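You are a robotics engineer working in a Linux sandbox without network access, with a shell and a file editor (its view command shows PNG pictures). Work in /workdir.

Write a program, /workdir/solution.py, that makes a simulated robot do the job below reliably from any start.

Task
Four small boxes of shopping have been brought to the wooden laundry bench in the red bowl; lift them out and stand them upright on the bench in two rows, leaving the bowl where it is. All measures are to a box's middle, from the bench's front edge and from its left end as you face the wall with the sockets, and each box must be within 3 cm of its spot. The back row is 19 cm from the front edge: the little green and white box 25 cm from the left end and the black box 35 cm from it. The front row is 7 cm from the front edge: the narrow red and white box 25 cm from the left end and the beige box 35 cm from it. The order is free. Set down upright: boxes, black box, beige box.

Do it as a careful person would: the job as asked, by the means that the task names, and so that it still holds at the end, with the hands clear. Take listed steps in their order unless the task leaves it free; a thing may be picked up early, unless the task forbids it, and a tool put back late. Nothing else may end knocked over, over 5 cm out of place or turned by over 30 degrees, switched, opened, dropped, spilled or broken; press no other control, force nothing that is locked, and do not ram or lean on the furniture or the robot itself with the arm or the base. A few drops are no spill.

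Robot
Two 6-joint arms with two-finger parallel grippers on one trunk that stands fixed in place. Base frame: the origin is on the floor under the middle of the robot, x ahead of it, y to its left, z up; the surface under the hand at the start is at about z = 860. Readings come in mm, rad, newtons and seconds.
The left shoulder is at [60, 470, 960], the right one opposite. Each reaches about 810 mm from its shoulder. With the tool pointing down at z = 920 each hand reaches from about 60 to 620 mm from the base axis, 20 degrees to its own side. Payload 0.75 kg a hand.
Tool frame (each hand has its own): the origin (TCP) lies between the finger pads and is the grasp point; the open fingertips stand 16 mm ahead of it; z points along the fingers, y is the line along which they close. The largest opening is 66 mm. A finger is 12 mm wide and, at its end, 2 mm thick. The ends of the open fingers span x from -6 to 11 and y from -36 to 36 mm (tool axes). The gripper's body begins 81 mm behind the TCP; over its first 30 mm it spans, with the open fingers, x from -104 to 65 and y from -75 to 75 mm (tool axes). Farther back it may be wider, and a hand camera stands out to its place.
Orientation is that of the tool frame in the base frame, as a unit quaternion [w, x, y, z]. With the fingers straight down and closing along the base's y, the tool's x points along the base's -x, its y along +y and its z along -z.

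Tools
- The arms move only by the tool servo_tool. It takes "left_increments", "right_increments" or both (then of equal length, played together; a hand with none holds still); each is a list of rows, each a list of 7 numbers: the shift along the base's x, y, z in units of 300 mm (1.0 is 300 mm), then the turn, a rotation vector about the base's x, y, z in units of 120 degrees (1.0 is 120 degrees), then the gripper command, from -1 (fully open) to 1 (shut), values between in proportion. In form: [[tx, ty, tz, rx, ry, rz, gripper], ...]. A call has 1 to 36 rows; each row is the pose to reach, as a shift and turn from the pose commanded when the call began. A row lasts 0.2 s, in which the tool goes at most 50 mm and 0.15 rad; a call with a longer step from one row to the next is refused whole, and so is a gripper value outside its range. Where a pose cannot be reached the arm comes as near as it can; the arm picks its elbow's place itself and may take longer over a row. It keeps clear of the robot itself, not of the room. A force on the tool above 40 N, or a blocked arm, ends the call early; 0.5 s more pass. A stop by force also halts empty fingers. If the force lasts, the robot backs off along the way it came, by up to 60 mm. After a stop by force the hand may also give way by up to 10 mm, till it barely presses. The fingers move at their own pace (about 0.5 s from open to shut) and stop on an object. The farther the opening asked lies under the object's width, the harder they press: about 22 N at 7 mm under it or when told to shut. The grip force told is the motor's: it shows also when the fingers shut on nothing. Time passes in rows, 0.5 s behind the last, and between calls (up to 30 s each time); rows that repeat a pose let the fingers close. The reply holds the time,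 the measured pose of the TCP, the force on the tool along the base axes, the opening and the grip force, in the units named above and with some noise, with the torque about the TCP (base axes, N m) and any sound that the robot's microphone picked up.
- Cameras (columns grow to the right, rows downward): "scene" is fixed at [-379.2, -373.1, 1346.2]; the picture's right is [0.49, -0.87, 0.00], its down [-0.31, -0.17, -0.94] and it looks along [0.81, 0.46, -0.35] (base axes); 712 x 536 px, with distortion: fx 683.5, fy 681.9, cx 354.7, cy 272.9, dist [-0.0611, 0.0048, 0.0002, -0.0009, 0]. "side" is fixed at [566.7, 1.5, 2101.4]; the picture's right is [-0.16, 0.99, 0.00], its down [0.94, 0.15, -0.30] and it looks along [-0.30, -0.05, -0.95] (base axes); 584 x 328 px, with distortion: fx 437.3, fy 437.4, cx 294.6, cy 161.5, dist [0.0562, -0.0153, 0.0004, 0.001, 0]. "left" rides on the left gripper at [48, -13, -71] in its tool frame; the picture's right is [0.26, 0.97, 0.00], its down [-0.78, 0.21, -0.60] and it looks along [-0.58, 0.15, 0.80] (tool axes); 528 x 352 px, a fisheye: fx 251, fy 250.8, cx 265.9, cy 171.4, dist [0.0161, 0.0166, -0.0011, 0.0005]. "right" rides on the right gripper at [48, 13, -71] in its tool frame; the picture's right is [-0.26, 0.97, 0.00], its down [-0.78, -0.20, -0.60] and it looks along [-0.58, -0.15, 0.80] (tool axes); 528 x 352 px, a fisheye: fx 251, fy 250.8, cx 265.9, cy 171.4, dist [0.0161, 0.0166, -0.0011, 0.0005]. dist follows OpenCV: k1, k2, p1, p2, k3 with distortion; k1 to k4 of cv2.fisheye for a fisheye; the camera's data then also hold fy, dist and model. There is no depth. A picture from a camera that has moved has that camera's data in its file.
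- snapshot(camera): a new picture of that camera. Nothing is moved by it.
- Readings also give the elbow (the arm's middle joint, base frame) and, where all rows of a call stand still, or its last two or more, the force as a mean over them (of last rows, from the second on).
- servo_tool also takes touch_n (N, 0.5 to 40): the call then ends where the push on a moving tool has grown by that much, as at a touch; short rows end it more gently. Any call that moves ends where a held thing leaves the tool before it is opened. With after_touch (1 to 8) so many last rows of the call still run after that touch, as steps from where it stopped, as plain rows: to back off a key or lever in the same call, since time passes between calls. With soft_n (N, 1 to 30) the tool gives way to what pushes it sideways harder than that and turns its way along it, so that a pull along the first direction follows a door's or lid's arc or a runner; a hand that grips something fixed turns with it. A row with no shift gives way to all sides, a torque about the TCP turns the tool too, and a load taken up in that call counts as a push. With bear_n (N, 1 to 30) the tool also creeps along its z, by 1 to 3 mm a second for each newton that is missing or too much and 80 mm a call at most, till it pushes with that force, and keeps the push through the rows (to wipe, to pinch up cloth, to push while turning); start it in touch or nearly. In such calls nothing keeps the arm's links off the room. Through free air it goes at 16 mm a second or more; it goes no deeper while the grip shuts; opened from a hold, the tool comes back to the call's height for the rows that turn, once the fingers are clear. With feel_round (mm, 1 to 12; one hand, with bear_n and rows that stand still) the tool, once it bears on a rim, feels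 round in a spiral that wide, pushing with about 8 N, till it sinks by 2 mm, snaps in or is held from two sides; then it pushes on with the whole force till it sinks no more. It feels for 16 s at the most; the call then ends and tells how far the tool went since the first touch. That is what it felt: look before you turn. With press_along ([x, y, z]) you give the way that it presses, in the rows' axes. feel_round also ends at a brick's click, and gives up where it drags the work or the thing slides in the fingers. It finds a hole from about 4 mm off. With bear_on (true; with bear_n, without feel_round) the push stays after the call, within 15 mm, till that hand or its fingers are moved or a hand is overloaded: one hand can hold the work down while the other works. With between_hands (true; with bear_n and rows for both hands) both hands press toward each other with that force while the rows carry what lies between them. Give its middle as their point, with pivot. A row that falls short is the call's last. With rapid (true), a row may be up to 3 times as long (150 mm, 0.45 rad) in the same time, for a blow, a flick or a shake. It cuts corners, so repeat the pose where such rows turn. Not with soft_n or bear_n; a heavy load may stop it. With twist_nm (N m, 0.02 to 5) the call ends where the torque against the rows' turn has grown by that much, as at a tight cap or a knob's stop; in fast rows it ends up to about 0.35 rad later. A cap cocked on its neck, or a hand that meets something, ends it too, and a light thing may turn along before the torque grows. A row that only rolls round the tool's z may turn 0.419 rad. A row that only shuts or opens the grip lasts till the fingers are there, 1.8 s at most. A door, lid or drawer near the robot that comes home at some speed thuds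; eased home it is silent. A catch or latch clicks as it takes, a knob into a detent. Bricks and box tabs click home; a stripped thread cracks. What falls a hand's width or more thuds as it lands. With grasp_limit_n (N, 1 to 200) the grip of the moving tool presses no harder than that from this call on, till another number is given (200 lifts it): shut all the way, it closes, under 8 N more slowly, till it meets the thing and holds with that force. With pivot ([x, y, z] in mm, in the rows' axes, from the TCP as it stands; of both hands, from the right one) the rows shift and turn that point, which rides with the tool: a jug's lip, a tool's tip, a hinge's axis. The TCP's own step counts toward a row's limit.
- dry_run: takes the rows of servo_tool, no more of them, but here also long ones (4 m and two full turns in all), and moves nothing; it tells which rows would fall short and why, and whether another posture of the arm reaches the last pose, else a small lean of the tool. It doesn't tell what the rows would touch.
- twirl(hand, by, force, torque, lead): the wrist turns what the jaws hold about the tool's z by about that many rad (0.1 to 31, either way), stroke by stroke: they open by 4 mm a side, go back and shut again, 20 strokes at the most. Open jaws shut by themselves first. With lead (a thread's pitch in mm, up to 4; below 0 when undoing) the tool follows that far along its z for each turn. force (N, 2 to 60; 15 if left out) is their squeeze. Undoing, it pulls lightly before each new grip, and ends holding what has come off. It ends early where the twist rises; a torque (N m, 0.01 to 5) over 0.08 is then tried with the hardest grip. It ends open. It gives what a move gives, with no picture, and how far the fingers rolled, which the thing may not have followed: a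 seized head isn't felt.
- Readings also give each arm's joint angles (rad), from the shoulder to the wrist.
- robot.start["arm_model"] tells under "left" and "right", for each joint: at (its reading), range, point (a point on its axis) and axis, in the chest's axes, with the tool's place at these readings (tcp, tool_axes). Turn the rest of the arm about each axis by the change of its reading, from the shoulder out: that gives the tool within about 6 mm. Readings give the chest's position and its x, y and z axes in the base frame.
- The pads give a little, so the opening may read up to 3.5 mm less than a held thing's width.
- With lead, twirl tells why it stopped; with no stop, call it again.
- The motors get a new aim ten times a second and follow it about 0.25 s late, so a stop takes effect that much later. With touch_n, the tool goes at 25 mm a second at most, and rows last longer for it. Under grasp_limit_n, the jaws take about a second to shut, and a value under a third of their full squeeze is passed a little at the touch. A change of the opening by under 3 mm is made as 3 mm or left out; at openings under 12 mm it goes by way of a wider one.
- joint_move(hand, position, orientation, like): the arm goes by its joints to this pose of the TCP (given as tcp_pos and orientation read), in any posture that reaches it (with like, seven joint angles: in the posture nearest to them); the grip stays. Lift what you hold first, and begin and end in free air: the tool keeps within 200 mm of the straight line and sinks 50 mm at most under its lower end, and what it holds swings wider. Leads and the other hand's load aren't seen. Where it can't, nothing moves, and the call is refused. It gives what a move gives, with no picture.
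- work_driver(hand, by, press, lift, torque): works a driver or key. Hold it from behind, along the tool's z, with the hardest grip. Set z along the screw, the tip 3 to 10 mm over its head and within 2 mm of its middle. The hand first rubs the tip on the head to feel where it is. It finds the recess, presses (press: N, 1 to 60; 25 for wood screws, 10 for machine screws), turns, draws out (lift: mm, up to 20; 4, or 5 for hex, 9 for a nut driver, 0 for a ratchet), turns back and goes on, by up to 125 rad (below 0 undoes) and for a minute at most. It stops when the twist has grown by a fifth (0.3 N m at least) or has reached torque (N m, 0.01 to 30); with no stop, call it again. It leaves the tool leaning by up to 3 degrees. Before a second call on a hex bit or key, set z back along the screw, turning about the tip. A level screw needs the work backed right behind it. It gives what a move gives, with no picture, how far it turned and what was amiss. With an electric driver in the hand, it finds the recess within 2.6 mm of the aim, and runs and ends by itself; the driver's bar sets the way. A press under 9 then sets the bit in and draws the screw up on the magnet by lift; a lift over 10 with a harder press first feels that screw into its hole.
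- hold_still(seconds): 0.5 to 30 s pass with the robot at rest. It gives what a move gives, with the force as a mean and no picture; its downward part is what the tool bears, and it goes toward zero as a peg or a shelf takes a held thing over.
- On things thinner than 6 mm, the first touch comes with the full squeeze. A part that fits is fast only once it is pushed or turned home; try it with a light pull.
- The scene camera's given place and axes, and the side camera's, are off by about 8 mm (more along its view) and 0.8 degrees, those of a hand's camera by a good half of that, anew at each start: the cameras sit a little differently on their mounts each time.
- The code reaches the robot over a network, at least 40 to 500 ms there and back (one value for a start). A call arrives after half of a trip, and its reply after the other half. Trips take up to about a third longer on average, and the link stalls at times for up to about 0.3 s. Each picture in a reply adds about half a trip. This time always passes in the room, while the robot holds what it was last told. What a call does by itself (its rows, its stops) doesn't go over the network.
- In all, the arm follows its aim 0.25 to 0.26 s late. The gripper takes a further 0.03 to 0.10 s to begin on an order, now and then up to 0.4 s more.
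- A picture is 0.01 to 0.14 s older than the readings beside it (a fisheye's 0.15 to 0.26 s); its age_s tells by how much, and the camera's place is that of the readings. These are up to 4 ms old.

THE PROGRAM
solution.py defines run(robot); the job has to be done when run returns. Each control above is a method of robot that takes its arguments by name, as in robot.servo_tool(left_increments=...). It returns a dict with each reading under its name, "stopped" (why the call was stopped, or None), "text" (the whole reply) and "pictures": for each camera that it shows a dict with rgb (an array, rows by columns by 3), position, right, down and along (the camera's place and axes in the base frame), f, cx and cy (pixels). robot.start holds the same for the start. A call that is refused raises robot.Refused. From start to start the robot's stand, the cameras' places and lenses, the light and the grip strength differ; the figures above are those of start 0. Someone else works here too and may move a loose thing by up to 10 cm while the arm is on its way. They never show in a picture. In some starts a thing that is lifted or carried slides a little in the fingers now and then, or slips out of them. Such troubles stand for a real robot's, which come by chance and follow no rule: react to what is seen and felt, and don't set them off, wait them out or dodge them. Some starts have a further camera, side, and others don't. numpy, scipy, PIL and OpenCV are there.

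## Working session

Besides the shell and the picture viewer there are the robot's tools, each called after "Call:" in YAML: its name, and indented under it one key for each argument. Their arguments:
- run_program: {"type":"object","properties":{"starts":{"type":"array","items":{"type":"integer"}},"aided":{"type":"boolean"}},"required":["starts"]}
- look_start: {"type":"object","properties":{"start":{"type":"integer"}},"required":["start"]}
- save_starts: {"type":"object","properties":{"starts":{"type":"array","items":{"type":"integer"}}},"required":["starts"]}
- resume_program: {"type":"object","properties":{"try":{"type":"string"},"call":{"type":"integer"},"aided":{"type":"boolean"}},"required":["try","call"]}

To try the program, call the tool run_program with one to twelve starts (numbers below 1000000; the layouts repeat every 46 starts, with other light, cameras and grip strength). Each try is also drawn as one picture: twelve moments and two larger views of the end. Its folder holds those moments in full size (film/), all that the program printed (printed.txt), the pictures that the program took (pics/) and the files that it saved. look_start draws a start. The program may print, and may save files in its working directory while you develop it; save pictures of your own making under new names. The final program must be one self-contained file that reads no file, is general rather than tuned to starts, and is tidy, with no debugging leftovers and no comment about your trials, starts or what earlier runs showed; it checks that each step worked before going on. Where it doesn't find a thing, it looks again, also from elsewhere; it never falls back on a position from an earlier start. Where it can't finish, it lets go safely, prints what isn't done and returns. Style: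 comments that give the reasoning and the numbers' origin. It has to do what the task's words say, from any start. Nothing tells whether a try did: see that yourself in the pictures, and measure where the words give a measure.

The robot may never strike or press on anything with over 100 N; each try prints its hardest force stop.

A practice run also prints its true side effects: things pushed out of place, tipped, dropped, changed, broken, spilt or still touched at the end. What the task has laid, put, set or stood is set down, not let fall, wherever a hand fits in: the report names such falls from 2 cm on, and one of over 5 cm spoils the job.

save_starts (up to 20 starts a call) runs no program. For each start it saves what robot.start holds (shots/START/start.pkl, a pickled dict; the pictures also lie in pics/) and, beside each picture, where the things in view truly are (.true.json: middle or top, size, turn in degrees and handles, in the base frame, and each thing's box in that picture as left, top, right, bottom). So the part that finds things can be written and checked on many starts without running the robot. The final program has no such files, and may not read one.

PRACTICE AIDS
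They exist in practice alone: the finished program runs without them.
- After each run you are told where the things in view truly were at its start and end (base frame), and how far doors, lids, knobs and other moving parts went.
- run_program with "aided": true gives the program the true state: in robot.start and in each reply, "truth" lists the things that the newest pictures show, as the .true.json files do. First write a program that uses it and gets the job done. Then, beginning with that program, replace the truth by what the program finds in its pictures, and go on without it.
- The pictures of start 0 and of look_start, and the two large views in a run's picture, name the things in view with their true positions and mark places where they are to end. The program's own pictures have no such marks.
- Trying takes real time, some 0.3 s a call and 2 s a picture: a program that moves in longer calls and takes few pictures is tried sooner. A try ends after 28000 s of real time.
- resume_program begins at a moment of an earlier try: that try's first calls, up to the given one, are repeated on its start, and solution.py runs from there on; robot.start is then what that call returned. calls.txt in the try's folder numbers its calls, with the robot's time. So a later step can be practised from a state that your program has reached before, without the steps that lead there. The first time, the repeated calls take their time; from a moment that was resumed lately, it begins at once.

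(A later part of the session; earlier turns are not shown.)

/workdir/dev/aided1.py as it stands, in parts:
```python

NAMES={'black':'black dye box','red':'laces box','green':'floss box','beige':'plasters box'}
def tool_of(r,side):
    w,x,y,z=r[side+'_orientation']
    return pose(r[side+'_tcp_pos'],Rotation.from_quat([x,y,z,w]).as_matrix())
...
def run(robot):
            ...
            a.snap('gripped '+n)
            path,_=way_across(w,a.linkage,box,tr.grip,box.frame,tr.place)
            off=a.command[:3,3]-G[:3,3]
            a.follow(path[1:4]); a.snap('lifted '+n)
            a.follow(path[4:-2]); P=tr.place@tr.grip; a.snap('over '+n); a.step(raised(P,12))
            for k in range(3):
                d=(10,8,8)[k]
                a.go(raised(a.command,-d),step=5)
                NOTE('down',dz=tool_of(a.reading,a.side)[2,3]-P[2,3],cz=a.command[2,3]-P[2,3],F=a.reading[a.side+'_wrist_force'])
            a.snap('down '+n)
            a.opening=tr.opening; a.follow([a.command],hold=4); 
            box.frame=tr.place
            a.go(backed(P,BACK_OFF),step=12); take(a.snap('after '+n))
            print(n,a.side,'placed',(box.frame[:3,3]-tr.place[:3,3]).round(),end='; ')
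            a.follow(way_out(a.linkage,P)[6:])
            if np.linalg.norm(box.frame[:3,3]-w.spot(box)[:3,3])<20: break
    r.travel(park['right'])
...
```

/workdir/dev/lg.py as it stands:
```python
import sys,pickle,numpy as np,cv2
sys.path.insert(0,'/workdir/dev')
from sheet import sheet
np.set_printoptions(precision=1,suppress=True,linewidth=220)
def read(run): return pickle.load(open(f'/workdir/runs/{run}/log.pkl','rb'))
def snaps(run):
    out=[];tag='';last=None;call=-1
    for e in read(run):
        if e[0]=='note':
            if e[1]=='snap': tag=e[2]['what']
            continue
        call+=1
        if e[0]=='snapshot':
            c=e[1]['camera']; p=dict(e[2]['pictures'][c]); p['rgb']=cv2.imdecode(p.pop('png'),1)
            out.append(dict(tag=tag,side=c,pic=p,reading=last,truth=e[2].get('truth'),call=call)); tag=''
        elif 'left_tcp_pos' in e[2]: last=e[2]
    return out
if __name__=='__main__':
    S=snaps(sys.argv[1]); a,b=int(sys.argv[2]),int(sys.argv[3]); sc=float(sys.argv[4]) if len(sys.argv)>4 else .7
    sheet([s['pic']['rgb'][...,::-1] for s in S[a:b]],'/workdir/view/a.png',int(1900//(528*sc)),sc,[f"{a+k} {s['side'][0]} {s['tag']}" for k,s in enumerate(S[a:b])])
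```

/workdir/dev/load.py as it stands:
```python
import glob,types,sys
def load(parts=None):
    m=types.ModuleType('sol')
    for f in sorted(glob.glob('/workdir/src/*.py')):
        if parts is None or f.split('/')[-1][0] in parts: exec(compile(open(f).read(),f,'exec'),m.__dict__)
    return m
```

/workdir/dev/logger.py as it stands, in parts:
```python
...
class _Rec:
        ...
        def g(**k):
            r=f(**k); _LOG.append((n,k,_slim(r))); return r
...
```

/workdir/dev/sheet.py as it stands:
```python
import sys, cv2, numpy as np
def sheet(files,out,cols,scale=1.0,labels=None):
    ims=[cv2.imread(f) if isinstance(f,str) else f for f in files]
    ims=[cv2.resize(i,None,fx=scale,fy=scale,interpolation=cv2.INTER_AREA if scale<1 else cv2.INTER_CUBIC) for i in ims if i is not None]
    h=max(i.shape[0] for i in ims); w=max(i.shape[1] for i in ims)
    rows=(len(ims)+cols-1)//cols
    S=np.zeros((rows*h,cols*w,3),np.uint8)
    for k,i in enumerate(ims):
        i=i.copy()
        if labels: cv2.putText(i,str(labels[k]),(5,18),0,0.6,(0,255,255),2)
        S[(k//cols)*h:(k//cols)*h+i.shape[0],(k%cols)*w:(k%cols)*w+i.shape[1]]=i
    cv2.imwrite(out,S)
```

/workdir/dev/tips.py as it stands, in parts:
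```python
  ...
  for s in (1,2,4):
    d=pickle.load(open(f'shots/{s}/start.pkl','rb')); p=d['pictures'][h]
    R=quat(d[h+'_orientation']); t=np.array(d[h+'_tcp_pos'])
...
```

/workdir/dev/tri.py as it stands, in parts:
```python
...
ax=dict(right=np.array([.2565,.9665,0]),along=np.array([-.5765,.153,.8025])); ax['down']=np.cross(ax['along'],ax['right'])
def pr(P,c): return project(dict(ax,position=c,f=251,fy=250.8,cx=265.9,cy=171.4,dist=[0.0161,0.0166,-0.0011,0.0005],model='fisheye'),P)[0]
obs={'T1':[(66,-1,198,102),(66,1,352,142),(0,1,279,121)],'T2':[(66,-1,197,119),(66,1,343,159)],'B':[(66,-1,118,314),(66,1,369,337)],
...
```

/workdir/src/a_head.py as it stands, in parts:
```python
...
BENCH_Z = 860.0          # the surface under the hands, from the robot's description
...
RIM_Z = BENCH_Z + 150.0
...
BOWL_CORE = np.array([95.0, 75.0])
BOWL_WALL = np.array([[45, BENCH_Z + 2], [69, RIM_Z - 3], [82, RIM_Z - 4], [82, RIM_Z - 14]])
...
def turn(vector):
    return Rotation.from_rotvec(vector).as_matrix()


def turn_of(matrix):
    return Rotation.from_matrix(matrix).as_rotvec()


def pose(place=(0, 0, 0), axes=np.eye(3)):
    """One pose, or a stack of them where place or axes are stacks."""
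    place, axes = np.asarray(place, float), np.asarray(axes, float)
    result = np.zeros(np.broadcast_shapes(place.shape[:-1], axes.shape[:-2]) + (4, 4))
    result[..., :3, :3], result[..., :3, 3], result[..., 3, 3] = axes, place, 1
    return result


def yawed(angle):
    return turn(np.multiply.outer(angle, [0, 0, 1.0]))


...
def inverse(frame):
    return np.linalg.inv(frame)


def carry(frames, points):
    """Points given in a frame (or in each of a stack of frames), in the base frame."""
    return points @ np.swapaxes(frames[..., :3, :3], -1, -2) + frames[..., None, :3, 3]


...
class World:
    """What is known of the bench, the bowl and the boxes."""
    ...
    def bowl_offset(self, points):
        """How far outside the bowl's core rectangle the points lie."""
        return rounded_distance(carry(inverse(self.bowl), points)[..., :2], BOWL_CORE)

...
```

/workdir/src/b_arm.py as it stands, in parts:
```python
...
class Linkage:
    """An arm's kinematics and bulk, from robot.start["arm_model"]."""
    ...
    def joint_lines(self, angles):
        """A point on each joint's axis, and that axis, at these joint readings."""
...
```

```bash
cd /workdir; cat > src/d_picture.py <<'E'


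# ---------------------------------------------------------------- pictures

class Outline:
    """Sample points on a thing's edges, with the edges' directions, in its own frame.

    faces holds, for each point, the outward normals of the two faces that meet there.
    """

    def __init__(self, edges, spacing):
        points, tangents, faces, number = [], [], [], []
        for k, (a, b, *normals) in enumerate(edges):
            a, b = np.asarray(a, float), np.asarray(b, float)
            length = np.linalg.norm(b - a)
            count = max(round(length / spacing), 2)
            points += [a + (b - a) * (i + 0.5) / count for i in range(count)]
            tangents += [(b - a) / length] * count
            faces += [normals or np.zeros((2, 3))] * count
            number += [k] * count
        self.points, self.tangents = np.array(points), np.array(tangents)
        self.faces, self.edge = np.array(faces, float), np.array(number)

    def facing(self, frames):
        """Which points lie on edges turned to the camera; frames are in the camera's frame."""
        eye = inverse(frames)[..., None, :3, 3]
        return np.einsum("...ni,nki->...nk", eye - self.points, self.faces).max(axis=-1) >= 0


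def box_outline(size, spacing):
    edges = []
    for axis, one, two in itertools.product(range(3), (-1, 1), (-1, 1)):
        along, first, second = np.roll(np.eye(3), -axis, axis=0) * [[1], [one], [two]]
        edges.append(((first + second - along) * size / 2, (first + second + along) * size / 2,
                      first, second))
    return Outline(edges, spacing)


def sample(image, pixels):
    """The image's values at pixels (..., 2), interpolated; zero outside it."""
    flat = pixels.reshape(-1, 2).astype(np.float32)
    grid = np.resize(flat, (len(flat) // 1024 + 1, 1024, 2))
    values = cv2.remap(image, grid, None, cv2.INTER_LINEAR).reshape(-1, *image.shape[2:])
    return values[:len(flat)].reshape(pixels.shape[:-1] + image.shape[2:])


class Picture:
    """A hand camera's picture, prepared for fitting outlines to it."""

    def __init__(self, data):
        self.focal = np.array([data["f"], data["fy"]])
        self.centre = np.array([data["cx"], data["cy"]])
        self.bend = np.r_[data["dist"][::-1], 1]
        self.read_pose = pose(data["position"], Rotation.from_matrix(
            np.c_[data["right"], data["down"], data["along"]]).as_matrix())
        self.rgb = cv2.GaussianBlur(data["rgb"].astype(np.float32), (0, 0), 0.7)
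        # In logarithms a step in colour counts alike in light and in shade; the added
        # 20 keeps the grain of the darkest parts from counting as edges.
        self.log = np.log(self.rgb + 20)
        self.gradients = {}
        # The fisheye's image circle cuts off the corners.
        self.free = np.zeros(self.rgb.shape[:2], np.float32)
        cv2.circle(self.free[2:-2, 2:-2], tuple(int(c) - 2 for c in self.centre),
                   int(0.52 * self.rgb.shape[1]), 1, -1)

    def project(self, points):
        """Pixels of points given in the camera's frame (OpenCV's fisheye model)."""
        off_axis = np.maximum(np.hypot(points[..., 0], points[..., 1]), 1e-6)
        angle = np.minimum(np.arctan2(off_axis, points[..., 2]), 1.6)
        scale = angle * np.polyval(self.bend, angle ** 2) / off_axis
        return self.centre + self.focal * points[..., :2] * scale[..., None]

    def trace(self, frames, outline):
        """The outline's pixels and the unit normals of its edges there."""
        pixels = self.project(carry(frames, outline.points))
        step = self.project(carry(frames, outline.points + outline.tangents)) - pixels
        length = np.linalg.norm(step, axis=-1, keepdims=True)
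        return pixels, step[..., ::-1] * [1, -1] / np.maximum(length, 1e-6)

    def strength(self, pixels, normals, blur):
        """From 0 to 1: how plainly an edge with that normal runs through each pixel."""
        if blur not in self.gradients:
            smooth = cv2.GaussianBlur(self.log, (0, 0), blur)
            dy, dx = (g * 2.5 * (blur + 0.5) for g in np.gradient(smooth, axis=(0, 1)))
            self.gradients[blur] = np.dstack([(dx * dx).sum(2), (dx * dy).sum(2), (dy * dy).sum(2)])
        xx, xy, yy = np.moveaxis(sample(self.gradients[blur], pixels), -1, 0)
        nx, ny = normals[..., 0], normals[..., 1]
        across = np.maximum(xx * nx * nx + 2 * xy * nx * ny + yy * ny * ny, 0)
        # What changes along the edge as well is print or grain, and is taken off.
        step = np.maximum(np.sqrt(across) - 1.5 * np.sqrt(np.maximum(xx + yy - across, 0)), 0)
        return step / (step + 0.2)           # a step by a fifth counts half

    def edge_offsets(self, pixels, normals, edge, span):
        """For each pixel, how far along its normal the nearest plain edge lies, and how plain."""
        shifts = np.arange(-span, span + 0.1, 0.25)
        probes = pixels[:, None] + shifts[:, None] * normals[:, None]
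        profile = self.strength(probes, normals[:, None], 0.7)
        # Neighbours on one edge are pooled, which leaves long straight edges standing.
        index = np.arange(len(edge))
        pool = (edge[:, None] == edge) & (np.abs(index[:, None] - index) <= 1)
        profile = pool @ profile / pool.sum(axis=1, keepdims=True)
        best = np.argmax(profile * (1 - 0.25 * (shifts / span) ** 2), axis=1)
        inner = np.clip(best, 1, len(shifts) - 2)
        peaked = profile[index, best] >= np.maximum(profile[index, inner - 1],
                                                    profile[index, inner + 1]) - 0.02
        return shifts[best], profile[index, best] * peaked * (best == inner)


def anneal(score, spread, blurs=(4, 4, 2, 2, 1, 1), count=200):
    """The parameters, within about spread of zero, at which score(parameters, blur) is best.

    Trials are drawn round the best so far, ever closer, while the picture sharpens.
    """
    draw = np.random.default_rng(0)
    best, cover = np.zeros(len(spread)), np.diag(np.square(spread))
    for blur in blurs:
        trials = draw.multivariate_normal(best, cover, count)
        trials[0] = best
        ranked = trials[np.argsort(-score(trials, blur))[:count // 10]]
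        best = ranked[0]
        cover = 0.15 * cover + 0.85 * (ranked - best).T @ (ranked - best) / len(ranked)
    return best


def nudged(twists):
    """Poses from shifts (mm) and rotation vectors, six numbers each."""
    return pose(twists[..., :3], turn(twists[..., 3:]))
E
cat > dev/fingerfit.py <<'E'
import sys,pickle
sys.path.insert(0,'/workdir/dev')
from load import *
from lg import *
S=load('ad')
from scipy.optimize import least_squares
def tool_of(r,side):
    w,x,y,z=r[side+'_orientation']
    return S.pose(r[side+'_tcp_pos'],S.Rotation.from_quat([x,y,z,w]).as_matrix())
def outline(m,w):
    T1,T2,B,K=m.reshape(4,3); E=[]
    for s in(1,-1):
        f=lambda P:(P+[0,w/2,0])*[1,s,1]
        E+=[(f(T1),f(T2)),(f(T2),f(T2+(B-T2)*.8)),(f(T1+[0,1,0]),f(T1+(K-T1)*.6))]
    o=S.Outline(E,2.5); return o
m0=np.array([8,0,17, -.5,0,17, -26.6,7,-52, 19,25,-42.])
data=[]
for s in range(30):
    d=pickle.load(open(f'shots/{s}/start.pkl','rb'))
    for h in('left','right'):
        p=S.Picture(d['pictures'][h]); data.append([p,S.inverse(p.read_pose)@tool_of(d,h),[d[h+'_width']],None,h,s])
m=m0.copy()
for it in range(3):
    meas=[]
    for D in data:
        p,F,(w,),t,h,s=D; o=outline(m,w)
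        def sc(v,blur):
            px,n=p.trace(F@S.pose(v),o); return p.strength(px,n,blur).mean(-1)
        if t is None: t=S.anneal(sc,[4,4,4],(5,4,4,2,2,1,1)); D[3]=t
        px,n=p.trace(F@S.pose(t),o); off,q=p.edge_offsets(px,n,o.edge,4 if it==0 else 2.5)
        meas.append((px+off[:,None]*n,n,q,o))
    def pts(m,o,w):
        T1,T2,B,K=m.reshape(4,3); P=[]
        k=0
        for s in(1,-1):
            f=lambda P:(P+[0,w/2,0])*[1,s,1]
            for a,b in[(f(T1),f(T2)),(f(T2),f(T2+(B-T2)*.8)),(f(T1+[0,1,0]),f(T1+(K-T1)*.6))]:
                c=(o.edge==k).sum(); k+=1; P.append(a+(b-a)*((np.arange(c)+.5)/c)[:,None])
        return np.vstack(P)
    def r1(m,t,D,M): return ((D[0].project(S.carry(D[1]@S.pose(t),pts(m,M[3],D[2][0])))-M[0])*M[1]).sum(1)*M[2]
    def res(v):
        mm=v[:12]; T=v[12:].reshape(-1,3)
        return np.concatenate([r1(mm,t,D,M) for t,D,M in zip(T,data,meas)]+[T.mean(0)*50,(mm-m0)*[.02,1,.02,.02,1,.02,.02,.02,1,.02,.02,1]])
    n1=[len(M[2]) for M in meas]; sp=np.zeros((sum(n1)+15,12+3*len(data)),bool); sp[:,:12]=1; sp[-15:]=1
    for k in range(len(data)): sp[sum(n1[:k]):sum(n1[:k+1]),12+3*k:15+3*k]=1
    v=least_squares(res,np.r_[m,np.ravel([D[3] for D in data])],loss='soft_l1',f_scale=.5,max_nfev=6).x
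    m=v[:12]
    for D,t in zip(data,v[12:].reshape(-1,3)): D[3]=t
    print(m.reshape(4,3).tolist().__repr__()[:0],m.round(1),np.sqrt(np.mean(res(v)**2)),v[12:].reshape(-1,3).std(0),np.abs(v[12:]).max())
print(np.round([M[2].mean() for M in meas],2).tolist())
pickle.dump({(D[5],D[4]):D[3] for D in data},open('dev/mounts.pkl','wb'))
out=[]
for D in data[:16]:
    p,F,(w,),t,h,s=D; im=(255*(p.rgb[...,::-1]/255.)**.6).astype(np.uint8).copy()
    for x in p.trace(F@S.pose(t),outline(m,w))[0]: cv2.circle(im,(int(x[0]*16),int(x[1]*16)),12,(0,255,0),-1,cv2.LINE_AA,4)
    out.append(im[70:300,60:480])
sheet(out,'view/a.png',4,1.0)
E
time python3 dev/fingerfit.py
```

```text
 [  7.7   0.1  16.8  -1.4  -0.1  16.  -26.1   6.6 -52.1  18.8  27.6 -41.5] 0.3380062145194387 [4.  2.8 5. ] 12.096118057879933
 [  7.6   0.2  16.7  -1.5  -0.1  15.6 -25.9   6.6 -52.   19.1  27.9 -42. ] 0.26510209589371453 [4.  2.8 5. ] 12.144244891795577
 [  7.6   0.2  16.8  -1.5  -0.2  15.6 -25.9   6.6 -52.   19.2  28.  -41.9] 0.25354195938615054 [3.9 2.8 5. ] 12.319859754730373
[0.88, 0.81, 0.89, 0.8, 0.89, 0.78, 0.89, 0.8, 0.87, 0.78, 0.9, 0.76, 0.87, 0.87, 0.87, 0.8, 0.87, 0.81, 0.88, 0.75, 0.86, 0.82, 0.86, 0.79, 0.89, 0.8, 0.81, 0.76, 0.88, 0.79, 0.88, 0.83, 0.85, 0.77, 0.89, 0.78, 0.88, 0.8, 0.86, 0.8, 0.85, 0.83, 0.86, 0.84, 0.85, 0.8, 0.88, 0.85, 0.87, 0.79, 0.88, 0.79, 0.88, 0.8, 0.91, 0.77, 0.88, 0.79, 0.88, 0.78]
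real	0m21.843s
user	0m21.777s
sys	0m2.236s
```

View /workdir/view/a.png

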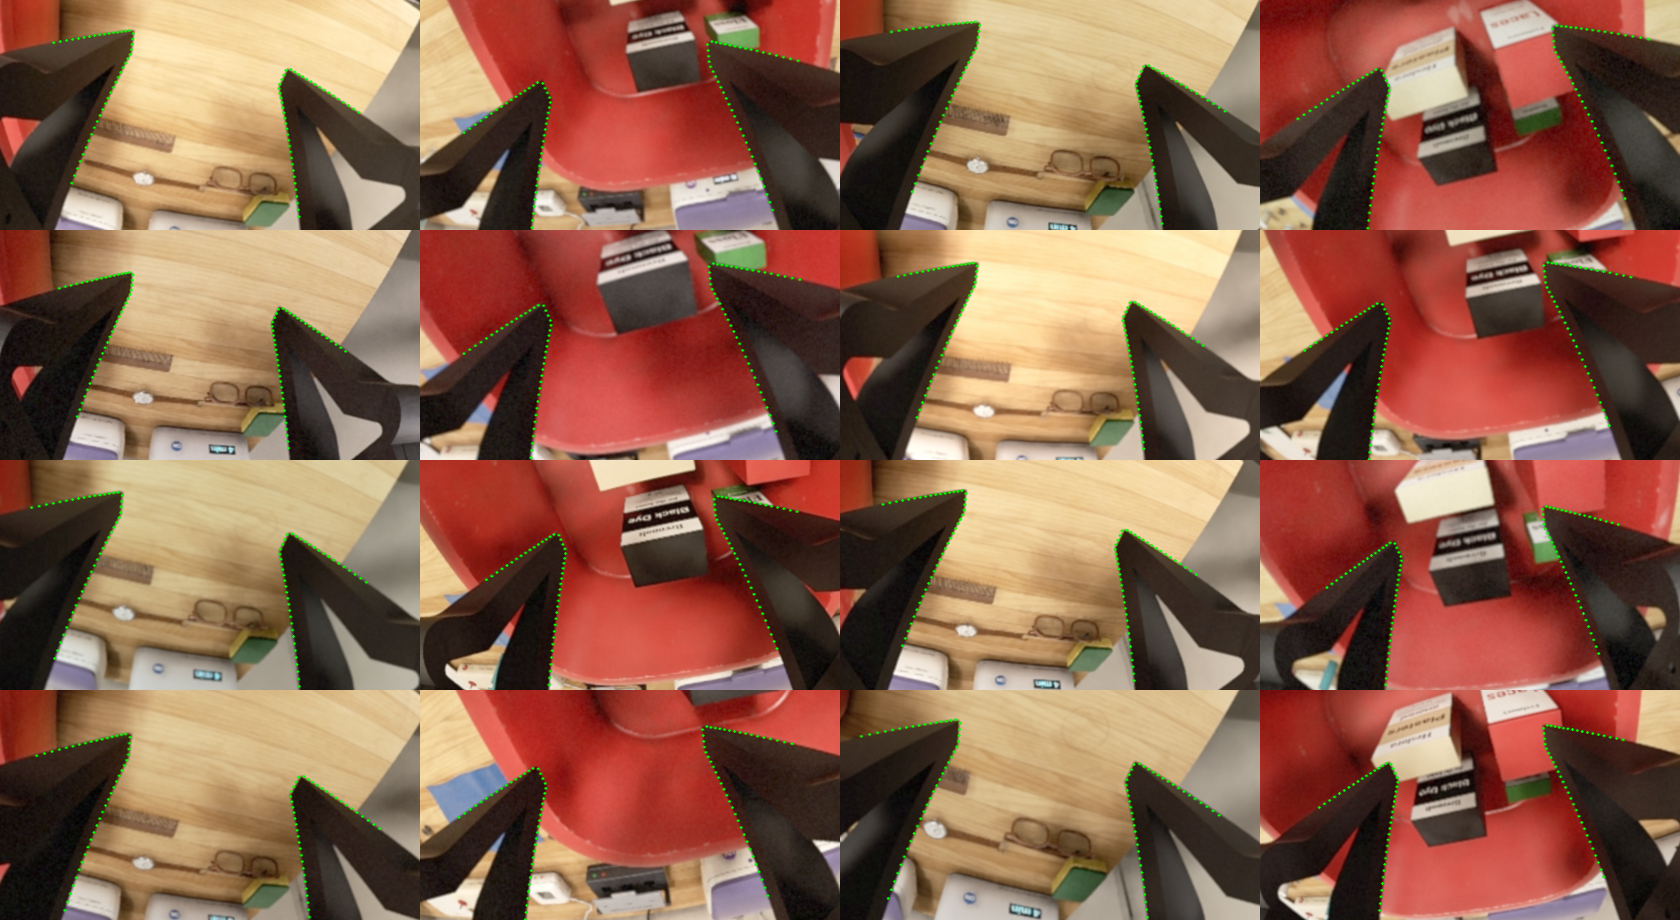

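```bash
cd /workdir; cat > src/e_shapes.py <<'E'


# ---------------------------------------------------------------- what things look like

# Corners of a finger (tool frame; y counts outward from the pad's face), triangulated
# from the hand cameras: the two of the tip, the inner one of the root, the outer edge's end.
TIP_NEAR, TIP_FAR = np.array([7.6, 0.2, 16.8]), np.array([-1.5, 0, 15.6])
ROOT, OUTER = np.array([-26, 6.6, -52]), np.array([19.2, 28, -42])
KNUCKLE = [[25, 4, -40], [26, 27, -40], [19, 6, -75], [19, 30, -75], [-22, 10, -72], [-22, 30, -72]]


def on_fingers(points, opening):
    """The given points of a finger, on the one finger and on the other."""
    return [(np.asarray(points) + [0, opening / 2, 0]) * [1, sign, 1] for sign in (1, -1)]


def finger_outline(opening):
    lines = [[TIP_NEAR, TIP_FAR], [TIP_FAR, TIP_FAR + 0.8 * (ROOT - TIP_FAR)],
             [TIP_NEAR + [0, 1, 0], TIP_NEAR + 0.6 * (OUTER - TIP_NEAR)]]
    return Outline(np.concatenate(on_fingers(lines, opening)), 2.5)


def mask_fingers(picture, tool, opening):
    """Strike the fingers from the picture's free part; tool is in the camera's frame."""
    blade, root = [TIP_NEAR, TIP_FAR, ROOT, OUTER, [19, 5, -42]], [ROOT, *KNUCKLE]
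    covered = np.zeros(picture.free.shape, np.uint8)
    part = np.linspace(0, 1, 6)[:, None]
    for corners in on_fingers(blade, opening) + on_fingers(root, opening):
        # Straight edges bend in a fisheye, so each is followed point by point.
        points = np.vstack([a + part * (b - a) for a, b in itertools.combinations(corners, 2)])
        pixels = picture.project(carry(tool, points)).round().astype(np.int32)
        cv2.fillConvexPoly(covered, cv2.convexHull(pixels), 1)
    picture.free[cv2.dilate(covered, np.ones((7, 7))) > 0] = 0


def bench_outline():
    """The front edge as far as the bowl, and the left end as far as the oddments."""
    return Outline([((0, -y, 0), (0, -y - 90, 0)) for y in range(0, 360, 90)]
                   + [((x, 0, 0), (x + 90, 0, 0)) for x in range(0, 360, 90)], 12)


def rim_outline(eye):
    """The outer contour of the bowl's rolled rim, seen from eye (in the bowl's frame)."""
    ring = []
    for quarter, corner in enumerate([(1, 1), (-1, 1), (-1, -1), (1, -1)]):
        for angle in np.linspace(0, np.pi / 2, 7) + quarter * np.pi / 2:
            outward = np.array([np.cos(angle), np.sin(angle), 0])
            middle = np.r_[BOWL_CORE * corner, RIM_Z - BENCH_Z - RIM_ROLL] + RIM_OUT * outward
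            # The sight line grazes the roll where the roll's normal is square to it.
            sight = middle - eye
            normal = np.array([0, 0, sight @ outward]) - sight[2] * outward
            ring.append(middle + RIM_ROLL * normal / np.linalg.norm(normal))
    return Outline(zip(ring, ring[1:] + ring[:1]), 16)


RIM_OUT, RIM_ROLL = 77.0, 8.0


def in_sight(world, eye, points, without=None):
    """Which points neither the bowl's wall nor another box hides from eye."""
    seen = np.ones(points.shape[:-1], bool)
    rays = eye - points
    if world.bowl is not None and without != "bowl":
        # From the point up to the rim's height, a free ray stays on one side of the wall.
        climb = np.clip((RIM_Z - points[..., 2]) / np.maximum(rays[..., 2], 1), 0, 1)
        probes = points + np.multiply.outer([0.05, 0.35, 0.7, 1], climb[..., None] * rays)
        wall = np.interp(probes[..., 2], BOWL_WALL[:2, 1], BOWL_WALL[:2, 0])
        side = world.bowl_offset(probes) - wall
        seen &= (side.max(axis=0) < 0) | ((side.min(axis=0) > 0) & (side[-1] > 20))
    for box in world.boxes.values():
        if box.name != without and box.frame is not None:
            start = carry(inverse(box.frame), points)
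            along = rays @ box.frame[:3, :3] + 1e-9
            hits = np.array([(sign * (box.size / 2 + 3) - start) / along for sign in (-1, 1)])
            entry, leave = hits.min(axis=0).max(axis=-1), hits.max(axis=0).min(axis=-1)
            seen &= (entry > leave) | (leave < 0) | (entry > 1)
    return seen
E
cat > dev/truecam.py <<'E'
import sys,pickle
sys.path.insert(0,'/workdir/dev')
from load import *
from lg import *
S=load('abde')
from scipy.optimize import least_squares
NAMES={'black':'black dye box','red':'laces box','green':'floss box','beige':'plasters box'}
def tool_of(r,side):
    w,x,y,z=r[side+'_orientation']
    return S.pose(r[side+'_tcp_pos'],S.Rotation.from_quat([x,y,z,w]).as_matrix())
mounts=pickle.load(open('dev/mounts.pkl','rb'))
def run(name,start,stop):
    w=S.World(); d=[0,100,50][start%3]; w.bench=S.pose((210,330+d,860)); w.bowl=S.pose((360,-250+d,860))
    for n,(x,y) in dict(red=(315,-160),green=(405,-160),black=(405,-250),beige=(315,-250)).items():
        b=w.boxes[n]; b.frame=S.pose((x,y+d,864+b.size[2]/2))
    out=[];ims=[]
    for k,s in enumerate(snaps(name)[:stop]):
        for t in s['truth']:
            for n,m in NAMES.items():
                if t['name']==m: w.boxes[n].frame=S.pose(t['centre'],S.yawed(np.radians(t['yaw']+90)))
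        if s['tag'].split(' ')[0] in('gripped','lifted','over','down'): continue
        h=s['side']; p=S.Picture(s['pic']); tool=tool_of(s['reading'],h)
        F=S.inverse(p.read_pose)@tool@S.pose(mounts[start,h]); S.mask_fingers(p,F,s['reading'][h+'_width'])
        cam=tool@S.inverse(F)
        def things(cam):
            eye=cam[:3,3]
            T=[('bench',w.bench,S.bench_outline()),('bowl',w.bowl,S.rim_outline(S.carry(S.inverse(w.bowl),eye[None])[0]))]+[(n,b.frame,S.box_outline(b.size,8)) for n,b in w.boxes.items()]
            P=[];Tg=[];E=[]
            for i,(n,f,o) in enumerate(T):
                W=S.carry(f,o.points); v=o.facing(S.inverse(cam)@f)&S.in_sight(w,eye,W,n)
                P.append(W[v]);Tg.append((o.tangents@f[:3,:3].T)[v]);E.append(o.edge[v]+100*i)
            o.points,o.tangents,o.edge=np.vstack(P),np.vstack(Tg),np.concatenate(E); return o
        o=things(cam)
        def sc(v,blur):
            px,n=p.trace(S.inverse(cam@S.nudged(v)),o); return (p.strength(px,n,blur)*S.sample(p.free,px)).sum(-1)
        cam=cam@S.nudged(S.anneal(sc,[5,5,5,.03,.03,.03],(5,5,4,3,2,2,1,1),300))
        for span in(4,2.5):
            o=things(cam); px,n=p.trace(S.inverse(cam),o); off,q=p.edge_offsets(px,n,o.edge,span); q=q*(S.sample(p.free,px)>.99)*(q>.3)
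            tgt=px+off[:,None]*n
            f=lambda v:np.r_[((p.project(S.carry(S.inverse(cam@S.nudged(v)),o.points))-tgt)*n).sum(1)*q,v*[.02,.02,.02,2,2,2]]
            r=least_squares(f,np.zeros(6),loss='soft_l1',f_scale=.5,x_scale=[1,1,1,.01,.01,.01]); cam=cam@S.nudged(r.x)
        info=r.jac.T@r.jac; sd=np.sqrt(np.diag(np.linalg.inv(info)))*1.5
        true=cam@F
        out.append(dict(k=k,side=h,tag=s['tag'],tool=tool,true=true,cam=cam,F=F,info=info,q=np.array(s['reading'][h+'_joint angles']),force=s['reading'][h+'_wrist_force'],n=(q>0).sum()))
        if '-v' in sys.argv: print(k,h[0],s['tag'].ljust(13),'dp',true[:3,3]-tool[:3,3],'dw',np.degrees(S.turn_of(true[:3,:3]@tool[:3,:3].T)),'n',(q>0).sum(),'sd',sd[:3].max().round(1),np.degrees(sd[3:].max()).round(1))
        im=(255*(p.rgb[...,::-1]/255.)**.7*(0.6+0.4*p.free[...,None])).astype(np.uint8).copy()
        for x,qq in zip(p.trace(S.inverse(cam),o)[0],q): cv2.circle(im,(int(x[0]*16),int(x[1]*16)),20,(0,255,0) if qq else (255,0,255),-1,cv2.LINE_AA,4)
        ims.append(im)
    pickle.dump(out,open(f'dev/true_{name}.pkl','wb'))
    sheet(ims[:16],'view/a.png',4,.9,[o['k'] for o in out])
if __name__=='__main__': run(sys.argv[1],int(sys.argv[2]),int(sys.argv[3]))
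E
python3 dev/truecam.py 005_start2 2 100 -v
```

```text
0 l bench         dp [ 29.5 -14.8  54.7] dw [ 1.9 -0.7  0.3] n 68 sd 12.5 1.5
1 l bench         dp [13.9 48.7 -5.2] dw [-5.9 -4.   0.6] n 52 sd 27.4 3.5
2 l bench         dp [-46.   11.3  31. ] dw [ 0.9  9.8 -0.3] n 63 sd 74.2 12.7
3 l bench         dp [49.5 19.7 58.8] dw [ 0.6  0.4 -0.5] n 49 sd 45.8 4.2
4 r bowl          dp [-5.8  5.  -1.1] dw [ 2.8 -0.5 -0.8] n 281 sd 1.5 0.3
5 r bowl          dp [-8.5  7.3 -1.7] dw [ 2.7 -1.2 -1.6] n 270 sd 1.4 0.3
6 r bowl          dp [-8.1  3.9 -0.4] dw [ 3.7 -1.2 -1.8] n 285 sd 1.0 0.2
7 r hover black   dp [-2.6  0.2  5.9] dw [ 3.7 -1.5 -2.7] n 133 sd 0.8 0.3
8 r near black    dp [-2.3  0.5  6.2] dw [ 3.4 -1.5 -3.1] n 110 sd 0.7 0.3
9 r around black  dp [-1.4 -0.2  6.1] dw [ 2.9 -1.3 -3.7] n 76 sd 0.4 0.3
14 r after black   dp [-8.8  2.5  8.3] dw [ 3.4  0.1 -4.1] n 90 sd 0.7 0.3
15 l hover black   dp [ 5.1  4.9 -1.7] dw [ 2.6 -2.5 -0.8] n 133 sd 0.9 0.3
16 l near black    dp [ 4.5  4.3 -1.3] dw [ 2.6 -2.5 -0.9] n 117 sd 0.7 0.3
17 l around black  dp [ 4.5  5.4 -3.2] dw [-0.4 -2.2  1.4] n 82 sd 1.0 0.6
22 l after black   dp [ 2.4  2.6 -5.8] dw [ 3.2 -2.6  0.3] n 106 sd 0.9 0.4
23 r hover red     dp [-0.3 -2.9 10.1] dw [ 3.6  1.1 -2.9] n 99 sd 1.5 0.6
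24 r near red      dp [-0.9 -1.7  8.5] dw [ 3.7  0.7 -3.2] n 94 sd 1.1 0.5
25 r around red    dp [-0.6  0.2  6.6] dw [ 2.5 -0.3 -3.5] n 73 sd 0.5 0.3
30 r after red     dp [-4.1 -0.3  9.7] dw [ 3.4  2.  -1.1] n 71 sd 1.2 0.5
31 r hover green   dp [-4.5  1.2  7.4] dw [ 3.6 -0.6 -3.8] n 61 sd 1.9 0.6
32 r near green    dp [-4.1  2.1  6.7] dw [ 3.4 -0.5 -3.3] n 62 sd 1.4 0.5
33 r around green  dp [-3.7  2.3  5.6] dw [ 3.1 -0.4 -2.5] n 51 sd 0.7 0.4
38 r after green   dp [-8.5  3.4  4.8] dw [ 3.3  1.4 -1.6] n 108 sd 0.8 0.3
39 l hover green   dp [ 5.2 -1.6  4.2] dw [ 2.2 -2.9 -0.5] n 159 sd 0.9 0.3
40 l near green    dp [ 5.5 -1.8  3.9] dw [ 2.1 -2.7 -0.9] n 151 sd 0.7 0.3
41 l around green  dp [ 5.5 -1.7  3.7] dw [ 2.2 -2.5 -1.5] n 114 sd 0.5 0.2
46 l after green   dp [ 1.8  6.6 -9.2] dw [ 0.2 -1.  -1.5] n 165 sd 1.2 0.3
47 r hover beige   dp [-3.6  1.   8.9] dw [ 3.1 -0.5 -3.2] n 82 sd 1.4 0.4
48 r near beige    dp [-1.3  3.6  2.9] dw [ 4.7 -0.5 -1.3] n 67 sd 0.8 0.3
49 r around beige  dp [-2.6  1.7  5.7] dw [ 2.7 -0.8 -4. ] n 70 sd 0.4 0.3
54 r after beige   dp [-8.2  2.4  5.8] dw [ 3.2  1.2 -1.4] n 192 sd 0.8 0.2
55 l hover beige   dp [ 5.6 -1.5  3.6] dw [ 2.4 -2.5  0.4] n 225 sd 0.7 0.2
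56 l near beige    dp [ 6.  -1.5  3.3] dw [ 2.5 -2.3  0.1] n 207 sd 0.6 0.2
57 l around beige  dp [ 6.  -1.6  2.9] dw [ 2.6 -2.1 -0.5] n 167 sd 0.4 0.2
62 l after beige   dp [ 6.   3.3 -1.5] dw [ 2.3 -2.5 -1. ] n 202 sd 0.6 0.2
63 l final         dp [2.6 2.6 1.3] dw [ 2.4 -2.4  1.2] n 295 sd 1.5 0.3
64 l final         dp [4.5 0.5 0.1] dw [ 2.9 -2.1  1. ] n 266 sd 1.3 0.3
```

View /workdir/view/a.png

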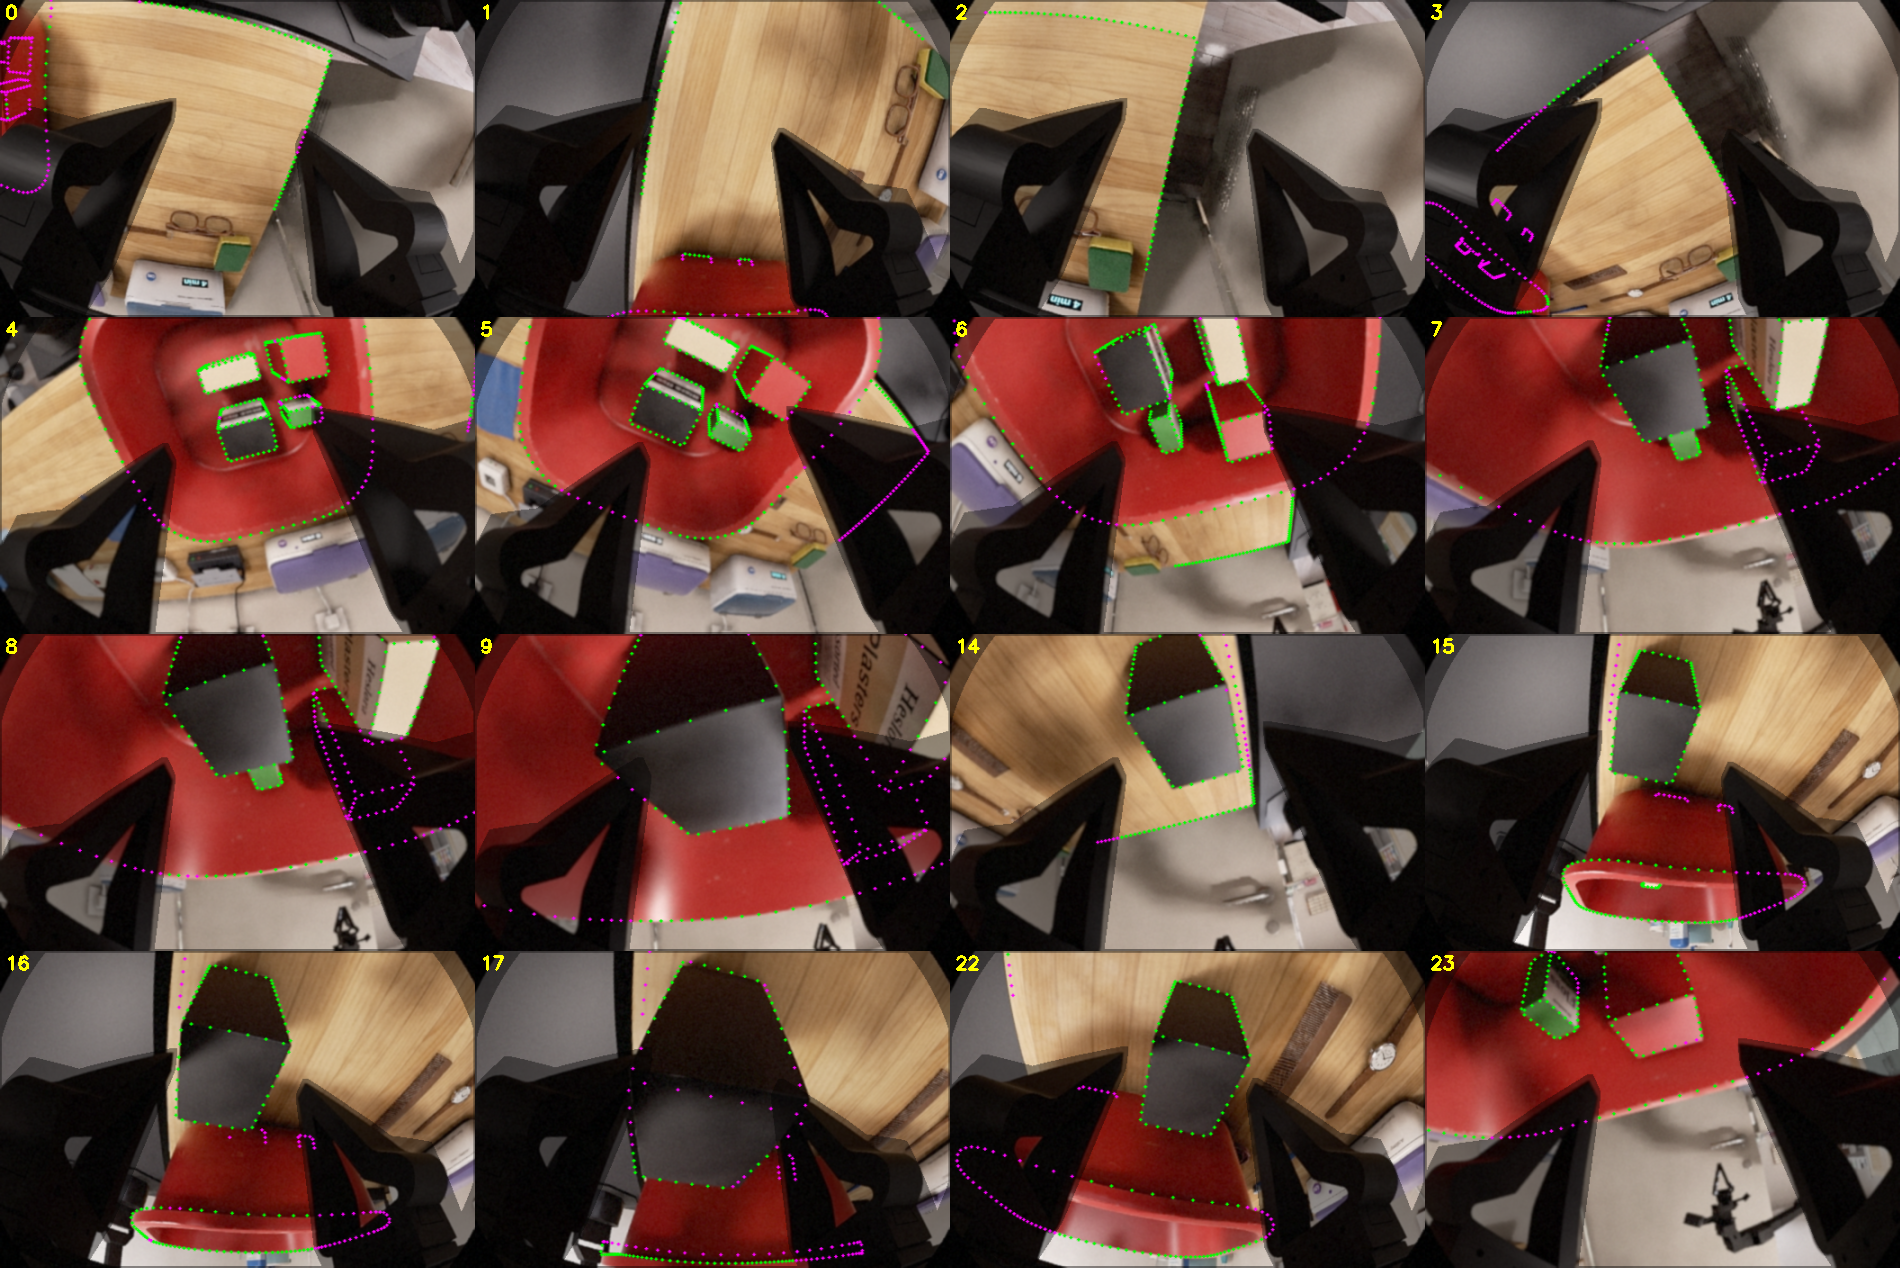

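```bash
cd /workdir; python3 - <<'E'
s=open('src/e_shapes.py').read()
s=s.replace("np.multiply.outer([0.05, 0.35, 0.7, 1], climb","np.multiply.outer([0, 0.35, 0.7, 1], climb")
open('src/e_shapes.py','w').write(s)
s=open('dev/truecam.py').read()
s=s.replace("S.pose((210,330+d,860))","S.pose((float(os.environ.get('FX',210)),float(os.environ.get('LY',330))+d,860))").replace("import sys,pickle","import sys,pickle,os")
s=s.replace("n=(q>0).sum()))","n=(q>0).sum(),meas=(o.points,o.edge,tgt,n,q),lens=(p.focal,p.centre,p.bend)))")
open('dev/truecam.py','w').write(s)
E
export FX=204; python3 dev/truecam.py 005_start2 2 100 & python3 dev/truecam.py 005_start3 3 41; wait; python3 dev/truecam.py 005_start1 1 54
cat > dev/benchfit.py <<'E'
import sys,pickle
sys.path.insert(0,'/workdir/dev')
from load import *
from lg import *
S=load('abde')
from scipy.optimize import least_squares
class L: project=S.Picture.project
for name,d in(('005_start1',100),('005_start2',50),('005_start3',0)):
    D=[o for o in pickle.load(open(f'dev/true_{name}.pkl','rb')) if o['tag']!='bench']
    # Schur complement on shared parameters
    A=np.zeros((4,4));b=np.zeros(4)
    for o in D:
        l=L(); l.focal,l.centre,l.bend=o['lens']; P,E,tgt,n,q=o['meas']
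        def f(v):
            Q=P.copy(); Q[E<4,0]+=v[6]; Q[(E>=4)&(E<100),1]+=v[7]
            r=(E>=100)&(E<200); rel=Q[r,:2]-[360,-250+d]; out=rel-np.clip(rel,-S.BOWL_CORE,S.BOWL_CORE); out/=np.linalg.norm(out,axis=1,keepdims=True)
            Q[r,:2]+=v[8]*out; Q[r,2]+=v[9]
            return ((l.project(S.carry(S.inverse(o['cam']@S.nudged(v[:6])),Q))-tgt)*n).sum(1)*q
        r0=f(np.zeros(10)); J=np.array([(f(e*1e-4)-r0)/1e-4 for e in np.eye(10)]).T
        w=1/np.sqrt(1+(r0/1.5)**2); J*=w[:,None]; r0=r0*w
        H=J.T@J; g=J.T@r0; K=H[6:,:6]@np.linalg.inv(H[:6,:6]+1e-4*np.eye(6)); A+=H[6:,6:]-K@H[:6,6:]; b+=g[6:]-K@g[:6]
    print(name,-np.linalg.solve(A,b))
E
python3 dev/benchfit.py
cat > dev/errfit.py <<'E'
import sys,pickle
sys.path.insert(0,'/workdir/dev')
from load import *
from lg import *
S=load('abde')
I=[0,1,3,4,5,6]
for name in sys.argv[1:]:
  st=read(name)[0][2]
  for h in('left','right'):
    K=S.Linkage(h,st)
    D=[o for o in pickle.load(open(f'dev/true_{name}.pkl','rb')) if o['tag']!='bench' and o['side']==h and np.sqrt(np.diag(np.linalg.inv(o['info'])))[3:].max()<0.006]
    Js=[];ys=[];qs=[]
    for o in D:
        P,A=K.joint_lines(o['q']); p=o['tool'][:3,3]
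        J=np.r_[np.cross(A,p-P).T,A.T][:,I]
        y=np.r_[o['true'][:3,3]-p,S.turn_of(o['true'][:3,:3]@o['tool'][:3,:3].T)]
        R=o['tool'][:3,:3]; Z=np.zeros((3,3))
        Js.append((J,np.block([[R,Z],[Z,R]]),np.eye(6))); ys.append(y); qs.append(np.linalg.solve(J,y))
    W=np.array([1/1.5]*3+[1/.01]*3)
    print(name,h,len(D),'raw sd',np.std(ys,0)*[1,1,1,57,57,57],'as joints mean',np.degrees(np.mean(qs,0)),'sd',np.degrees(np.std(qs,0)))
    for lab,use,pri in(('joints',[0],[.03]*6),('joints+tool',[0,1],[.03]*6+[2]*3+[.02]*3),('j+tool+base',[0,1,2],[.03]*6+[2]*3+[.02]*3+[3]*3+[.01]*3),('tool+base',[1,2],[5]*3+[.05]*3+[8]*3+[.05]*3)):
        X=np.vstack([np.hstack([j[u] for u in use])*W[:,None] for j in Js]); Y=np.concatenate([y*W for y in ys]); pri=np.array(pri)
        c=np.linalg.solve(X.T@X+np.diag(1/pri**2),X.T@Y); r=(Y-X@c).reshape(-1,6)/W
        print('    ',lab.ljust(12),np.sqrt((r**2).mean(0))*[1,1,1,57,57,57],np.where(pri<1,np.degrees(c),c))
E
python3 dev/errfit.py 005_start1 005_start2 005_start3
```

```text
005_start1 [-1.2  0.6  0.1  0.2]
005_start2 [-1.8 -1.7  0.1 -0.1]
005_start3 [-2.  -0.2  0.1  0.3]
005_start1 left 10 raw sd [1.9 1.  1.3 0.1 0.4 0.9] as joints mean [ 0.1  0.   0.1 -0.4 -0.4  0.4] sd [0.3 0.6 0.8 0.4 0.7 1.1]
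     joints       [1.8 1.  1.3 0.1 0.4 0.9] [ 0.   0.1 -0.  -0.2 -0.4  0.2]
     joints+tool  [1.7 1.  1.4 0.1 0.3 0.9] [ 0.1  0.1 -0.1 -0.2 -0.2  0.2  0.5  0.5 -0.1 -0.1 -0.2 -0.1]
     j+tool+base  [1.7 0.9 1.  0.1 0.3 0.9] [-0.   0.3 -0.3  0.3 -0.3  0.1  0.3  0.1  0.   0.1 -0.2 -0.   0.2  1.7  0.1  0.4 -0.5 -0. ]
     tool+base    [1.7 0.9 1.3 0.1 0.3 0.9] [ 0.9  0.5  0.3  0.1 -0.1 -0.3  0.8 -1.3  0.3 -0.  -0.5 -0.1]
005_start1 right 13 raw sd [4.  3.2 4.3 0.6 1.3 1.4] as joints mean [-0.5 -2.4  3.   3.1 -3.1  3.9] sd [0.5 0.5 0.9 1.  0.8 1.2]
     joints       [2.3 2.  2.  0.5 0.5 0.6] [-0.5 -2.3  2.9  3.3 -3.3  3.8]
     joints+tool  [1.3 1.4 2.5 0.4 0.5 0.5] [-0.5 -1.7  2.1  3.4 -2.9  2.6  2.2  1.3 -2.   0.3 -0.   1.2]
     j+tool+base  [0.7 1.  1.7 0.4 0.5 0.5] [-0.6 -1.   0.7  3.3 -2.8  2.5 -0.   2.  -2.2  0.2 -0.1  1.1 -4.1 -5.2 -2.8 -0.4  0.4 -0.2]
     tool+base    [3.4 1.6 4.7 0.6 1.2 1.3] [ -0.6  -1.2 -10.2   1.4   0.6   2.7  -3.7   3.9  -1.8   4.3   1.8  -2.1]
005_start2 left 13 raw sd [1.4 2.5 3.  0.6 0.7 1. ] as joints mean [ 0.9  0.8 -1.2 -3.7  1.   0.4] sd [0.4 0.7 1.3 0.9 0.9 0.9]
     joints       [0.7 1.9 1.3 0.8 0.3 0.6] [ 1.   0.5 -0.7 -3.8  0.6  0.5]
     joints+tool  [0.8 0.9 1.2 0.7 0.3 0.6] [ 0.9  0.7 -0.6 -3.7  0.4  0.3  1.  -0.7 -2.5  0.  -0.3 -0.1]
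     j+tool+base  [0.9 0.8 1.1 0.7 0.3 0.6] [ 1.   0.5 -0.1 -3.8  0.4  0.4  1.4 -0.5 -1.3 -0.  -0.3 -0.2  1.3 -1.3  1.9 -0.2 -0.  -0. ]
     tool+base    [1.2 0.8 3.  0.6 0.5 1. ] [ 1.5 -1.5 -3.   0.4 -0.1 -0.6  5.1  1.7 -2.9  2.5 -2.8 -1.1]
005_start2 right 17 raw sd [2.8 2.1 3.1 0.5 0.7 0.9] as joints mean [-0.1 -2.5  3.3  2.1 -3.7  1.5] sd [0.6 0.4 0.8 1.  0.8 1.4]
     joints       [2.  2.  2.9 0.6 0.6 0.7] [-0.1 -2.   2.5  2.2 -3.1  1.5]
     joints+tool  [1.1 1.5 2.5 0.5 0.4 0.6] [-0.3 -1.   0.8  2.4 -1.8  0.9  3.   3.3  0.1  0.9 -0.6  0.4]
     j+tool+base  [0.6 1.  1.8 0.4 0.4 0.6] [-0.5 -0.1 -0.4  2.4 -1.8  0.8  0.5  2.6 -0.8  0.6 -0.3  0.4 -6.1 -4.9 -1.7  0.  -0.2 -0.1]
     tool+base    [2.7 1.4 3.3 0.5 0.7 0.8] [ 0.4  0.6 -4.   1.3  0.3  1.3 -3.8  3.6  1.3  3.7  0.2 -1. ]
005_start3 left 5 raw sd [0.9 0.6 2.1 0.2 0.7 0.4] as joints mean [-0.8  0.8 -1.4 -0.3  3.2 -3.6] sd [0.2 0.6 1.2 0.3 0.7 0.6]
     joints       [0.7 1.7 0.7 0.3 0.3 0.4] [-0.7  0.2 -0.2 -0.5  2.2 -3.5]
     joints+tool  [0.7 1.1 0.7 0.3 0.3 0.4] [-0.6  0.2  0.1 -0.5  1.8 -2.4  0.  -0.  -2.1  0.1  0.4  1.1]
     j+tool+base  [0.6 0.5 0.5 0.2 0.2 0.4] [-0.4 -0.1  0.7 -0.6  1.5 -2.1  0.6 -0.1 -1.1 -0.1  0.2  0.9  2.7 -0.6  1.1  0.1  0.4 -0.3]
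     tool+base    [1.  0.5 1.8 0.2 0.2 0.5] [ 1.1 -0.9 -1.  -0.3  0.4  1.7  3.8  8.2 -2.6  1.8  0.8 -1.6]
005_start3 right 14 raw sd [0.5 1.3 1.  0.3 0.4 0.3] as joints mean [ 0.1 -0.3  0.1 -0.8  0.4 -0.4] sd [0.3 0.2 0.4 0.4 0.4 0.5]
     joints       [0.9 1.4 1.3 0.3 0.3 0.3] [ 0.1 -0.3  0.2 -0.7  0.3 -0.4]
     joints+tool  [0.6 0.7 1.3 0.2 0.3 0.3] [ 0.  -0.  -0.  -0.5  0.1 -0.4  1.   1.5 -1.5  0.1  0.2 -0.2]
     j+tool+base  [0.4 0.7 1.2 0.2 0.3 0.3] [ 0.1  0.1 -0.2 -0.4 -0.  -0.3  0.4  1.7 -1.1  0.1  0.2 -0.1 -0.3 -2.1  0.3 -0.2  0.   0.1]
     tool+base    [0.5 0.7 1.1 0.2 0.4 0.3] [ 0.4  2.  -1.4  0.   0.2 -0.1  0.8 -2.1 -0.  -0.4 -0.4  0.6]
```

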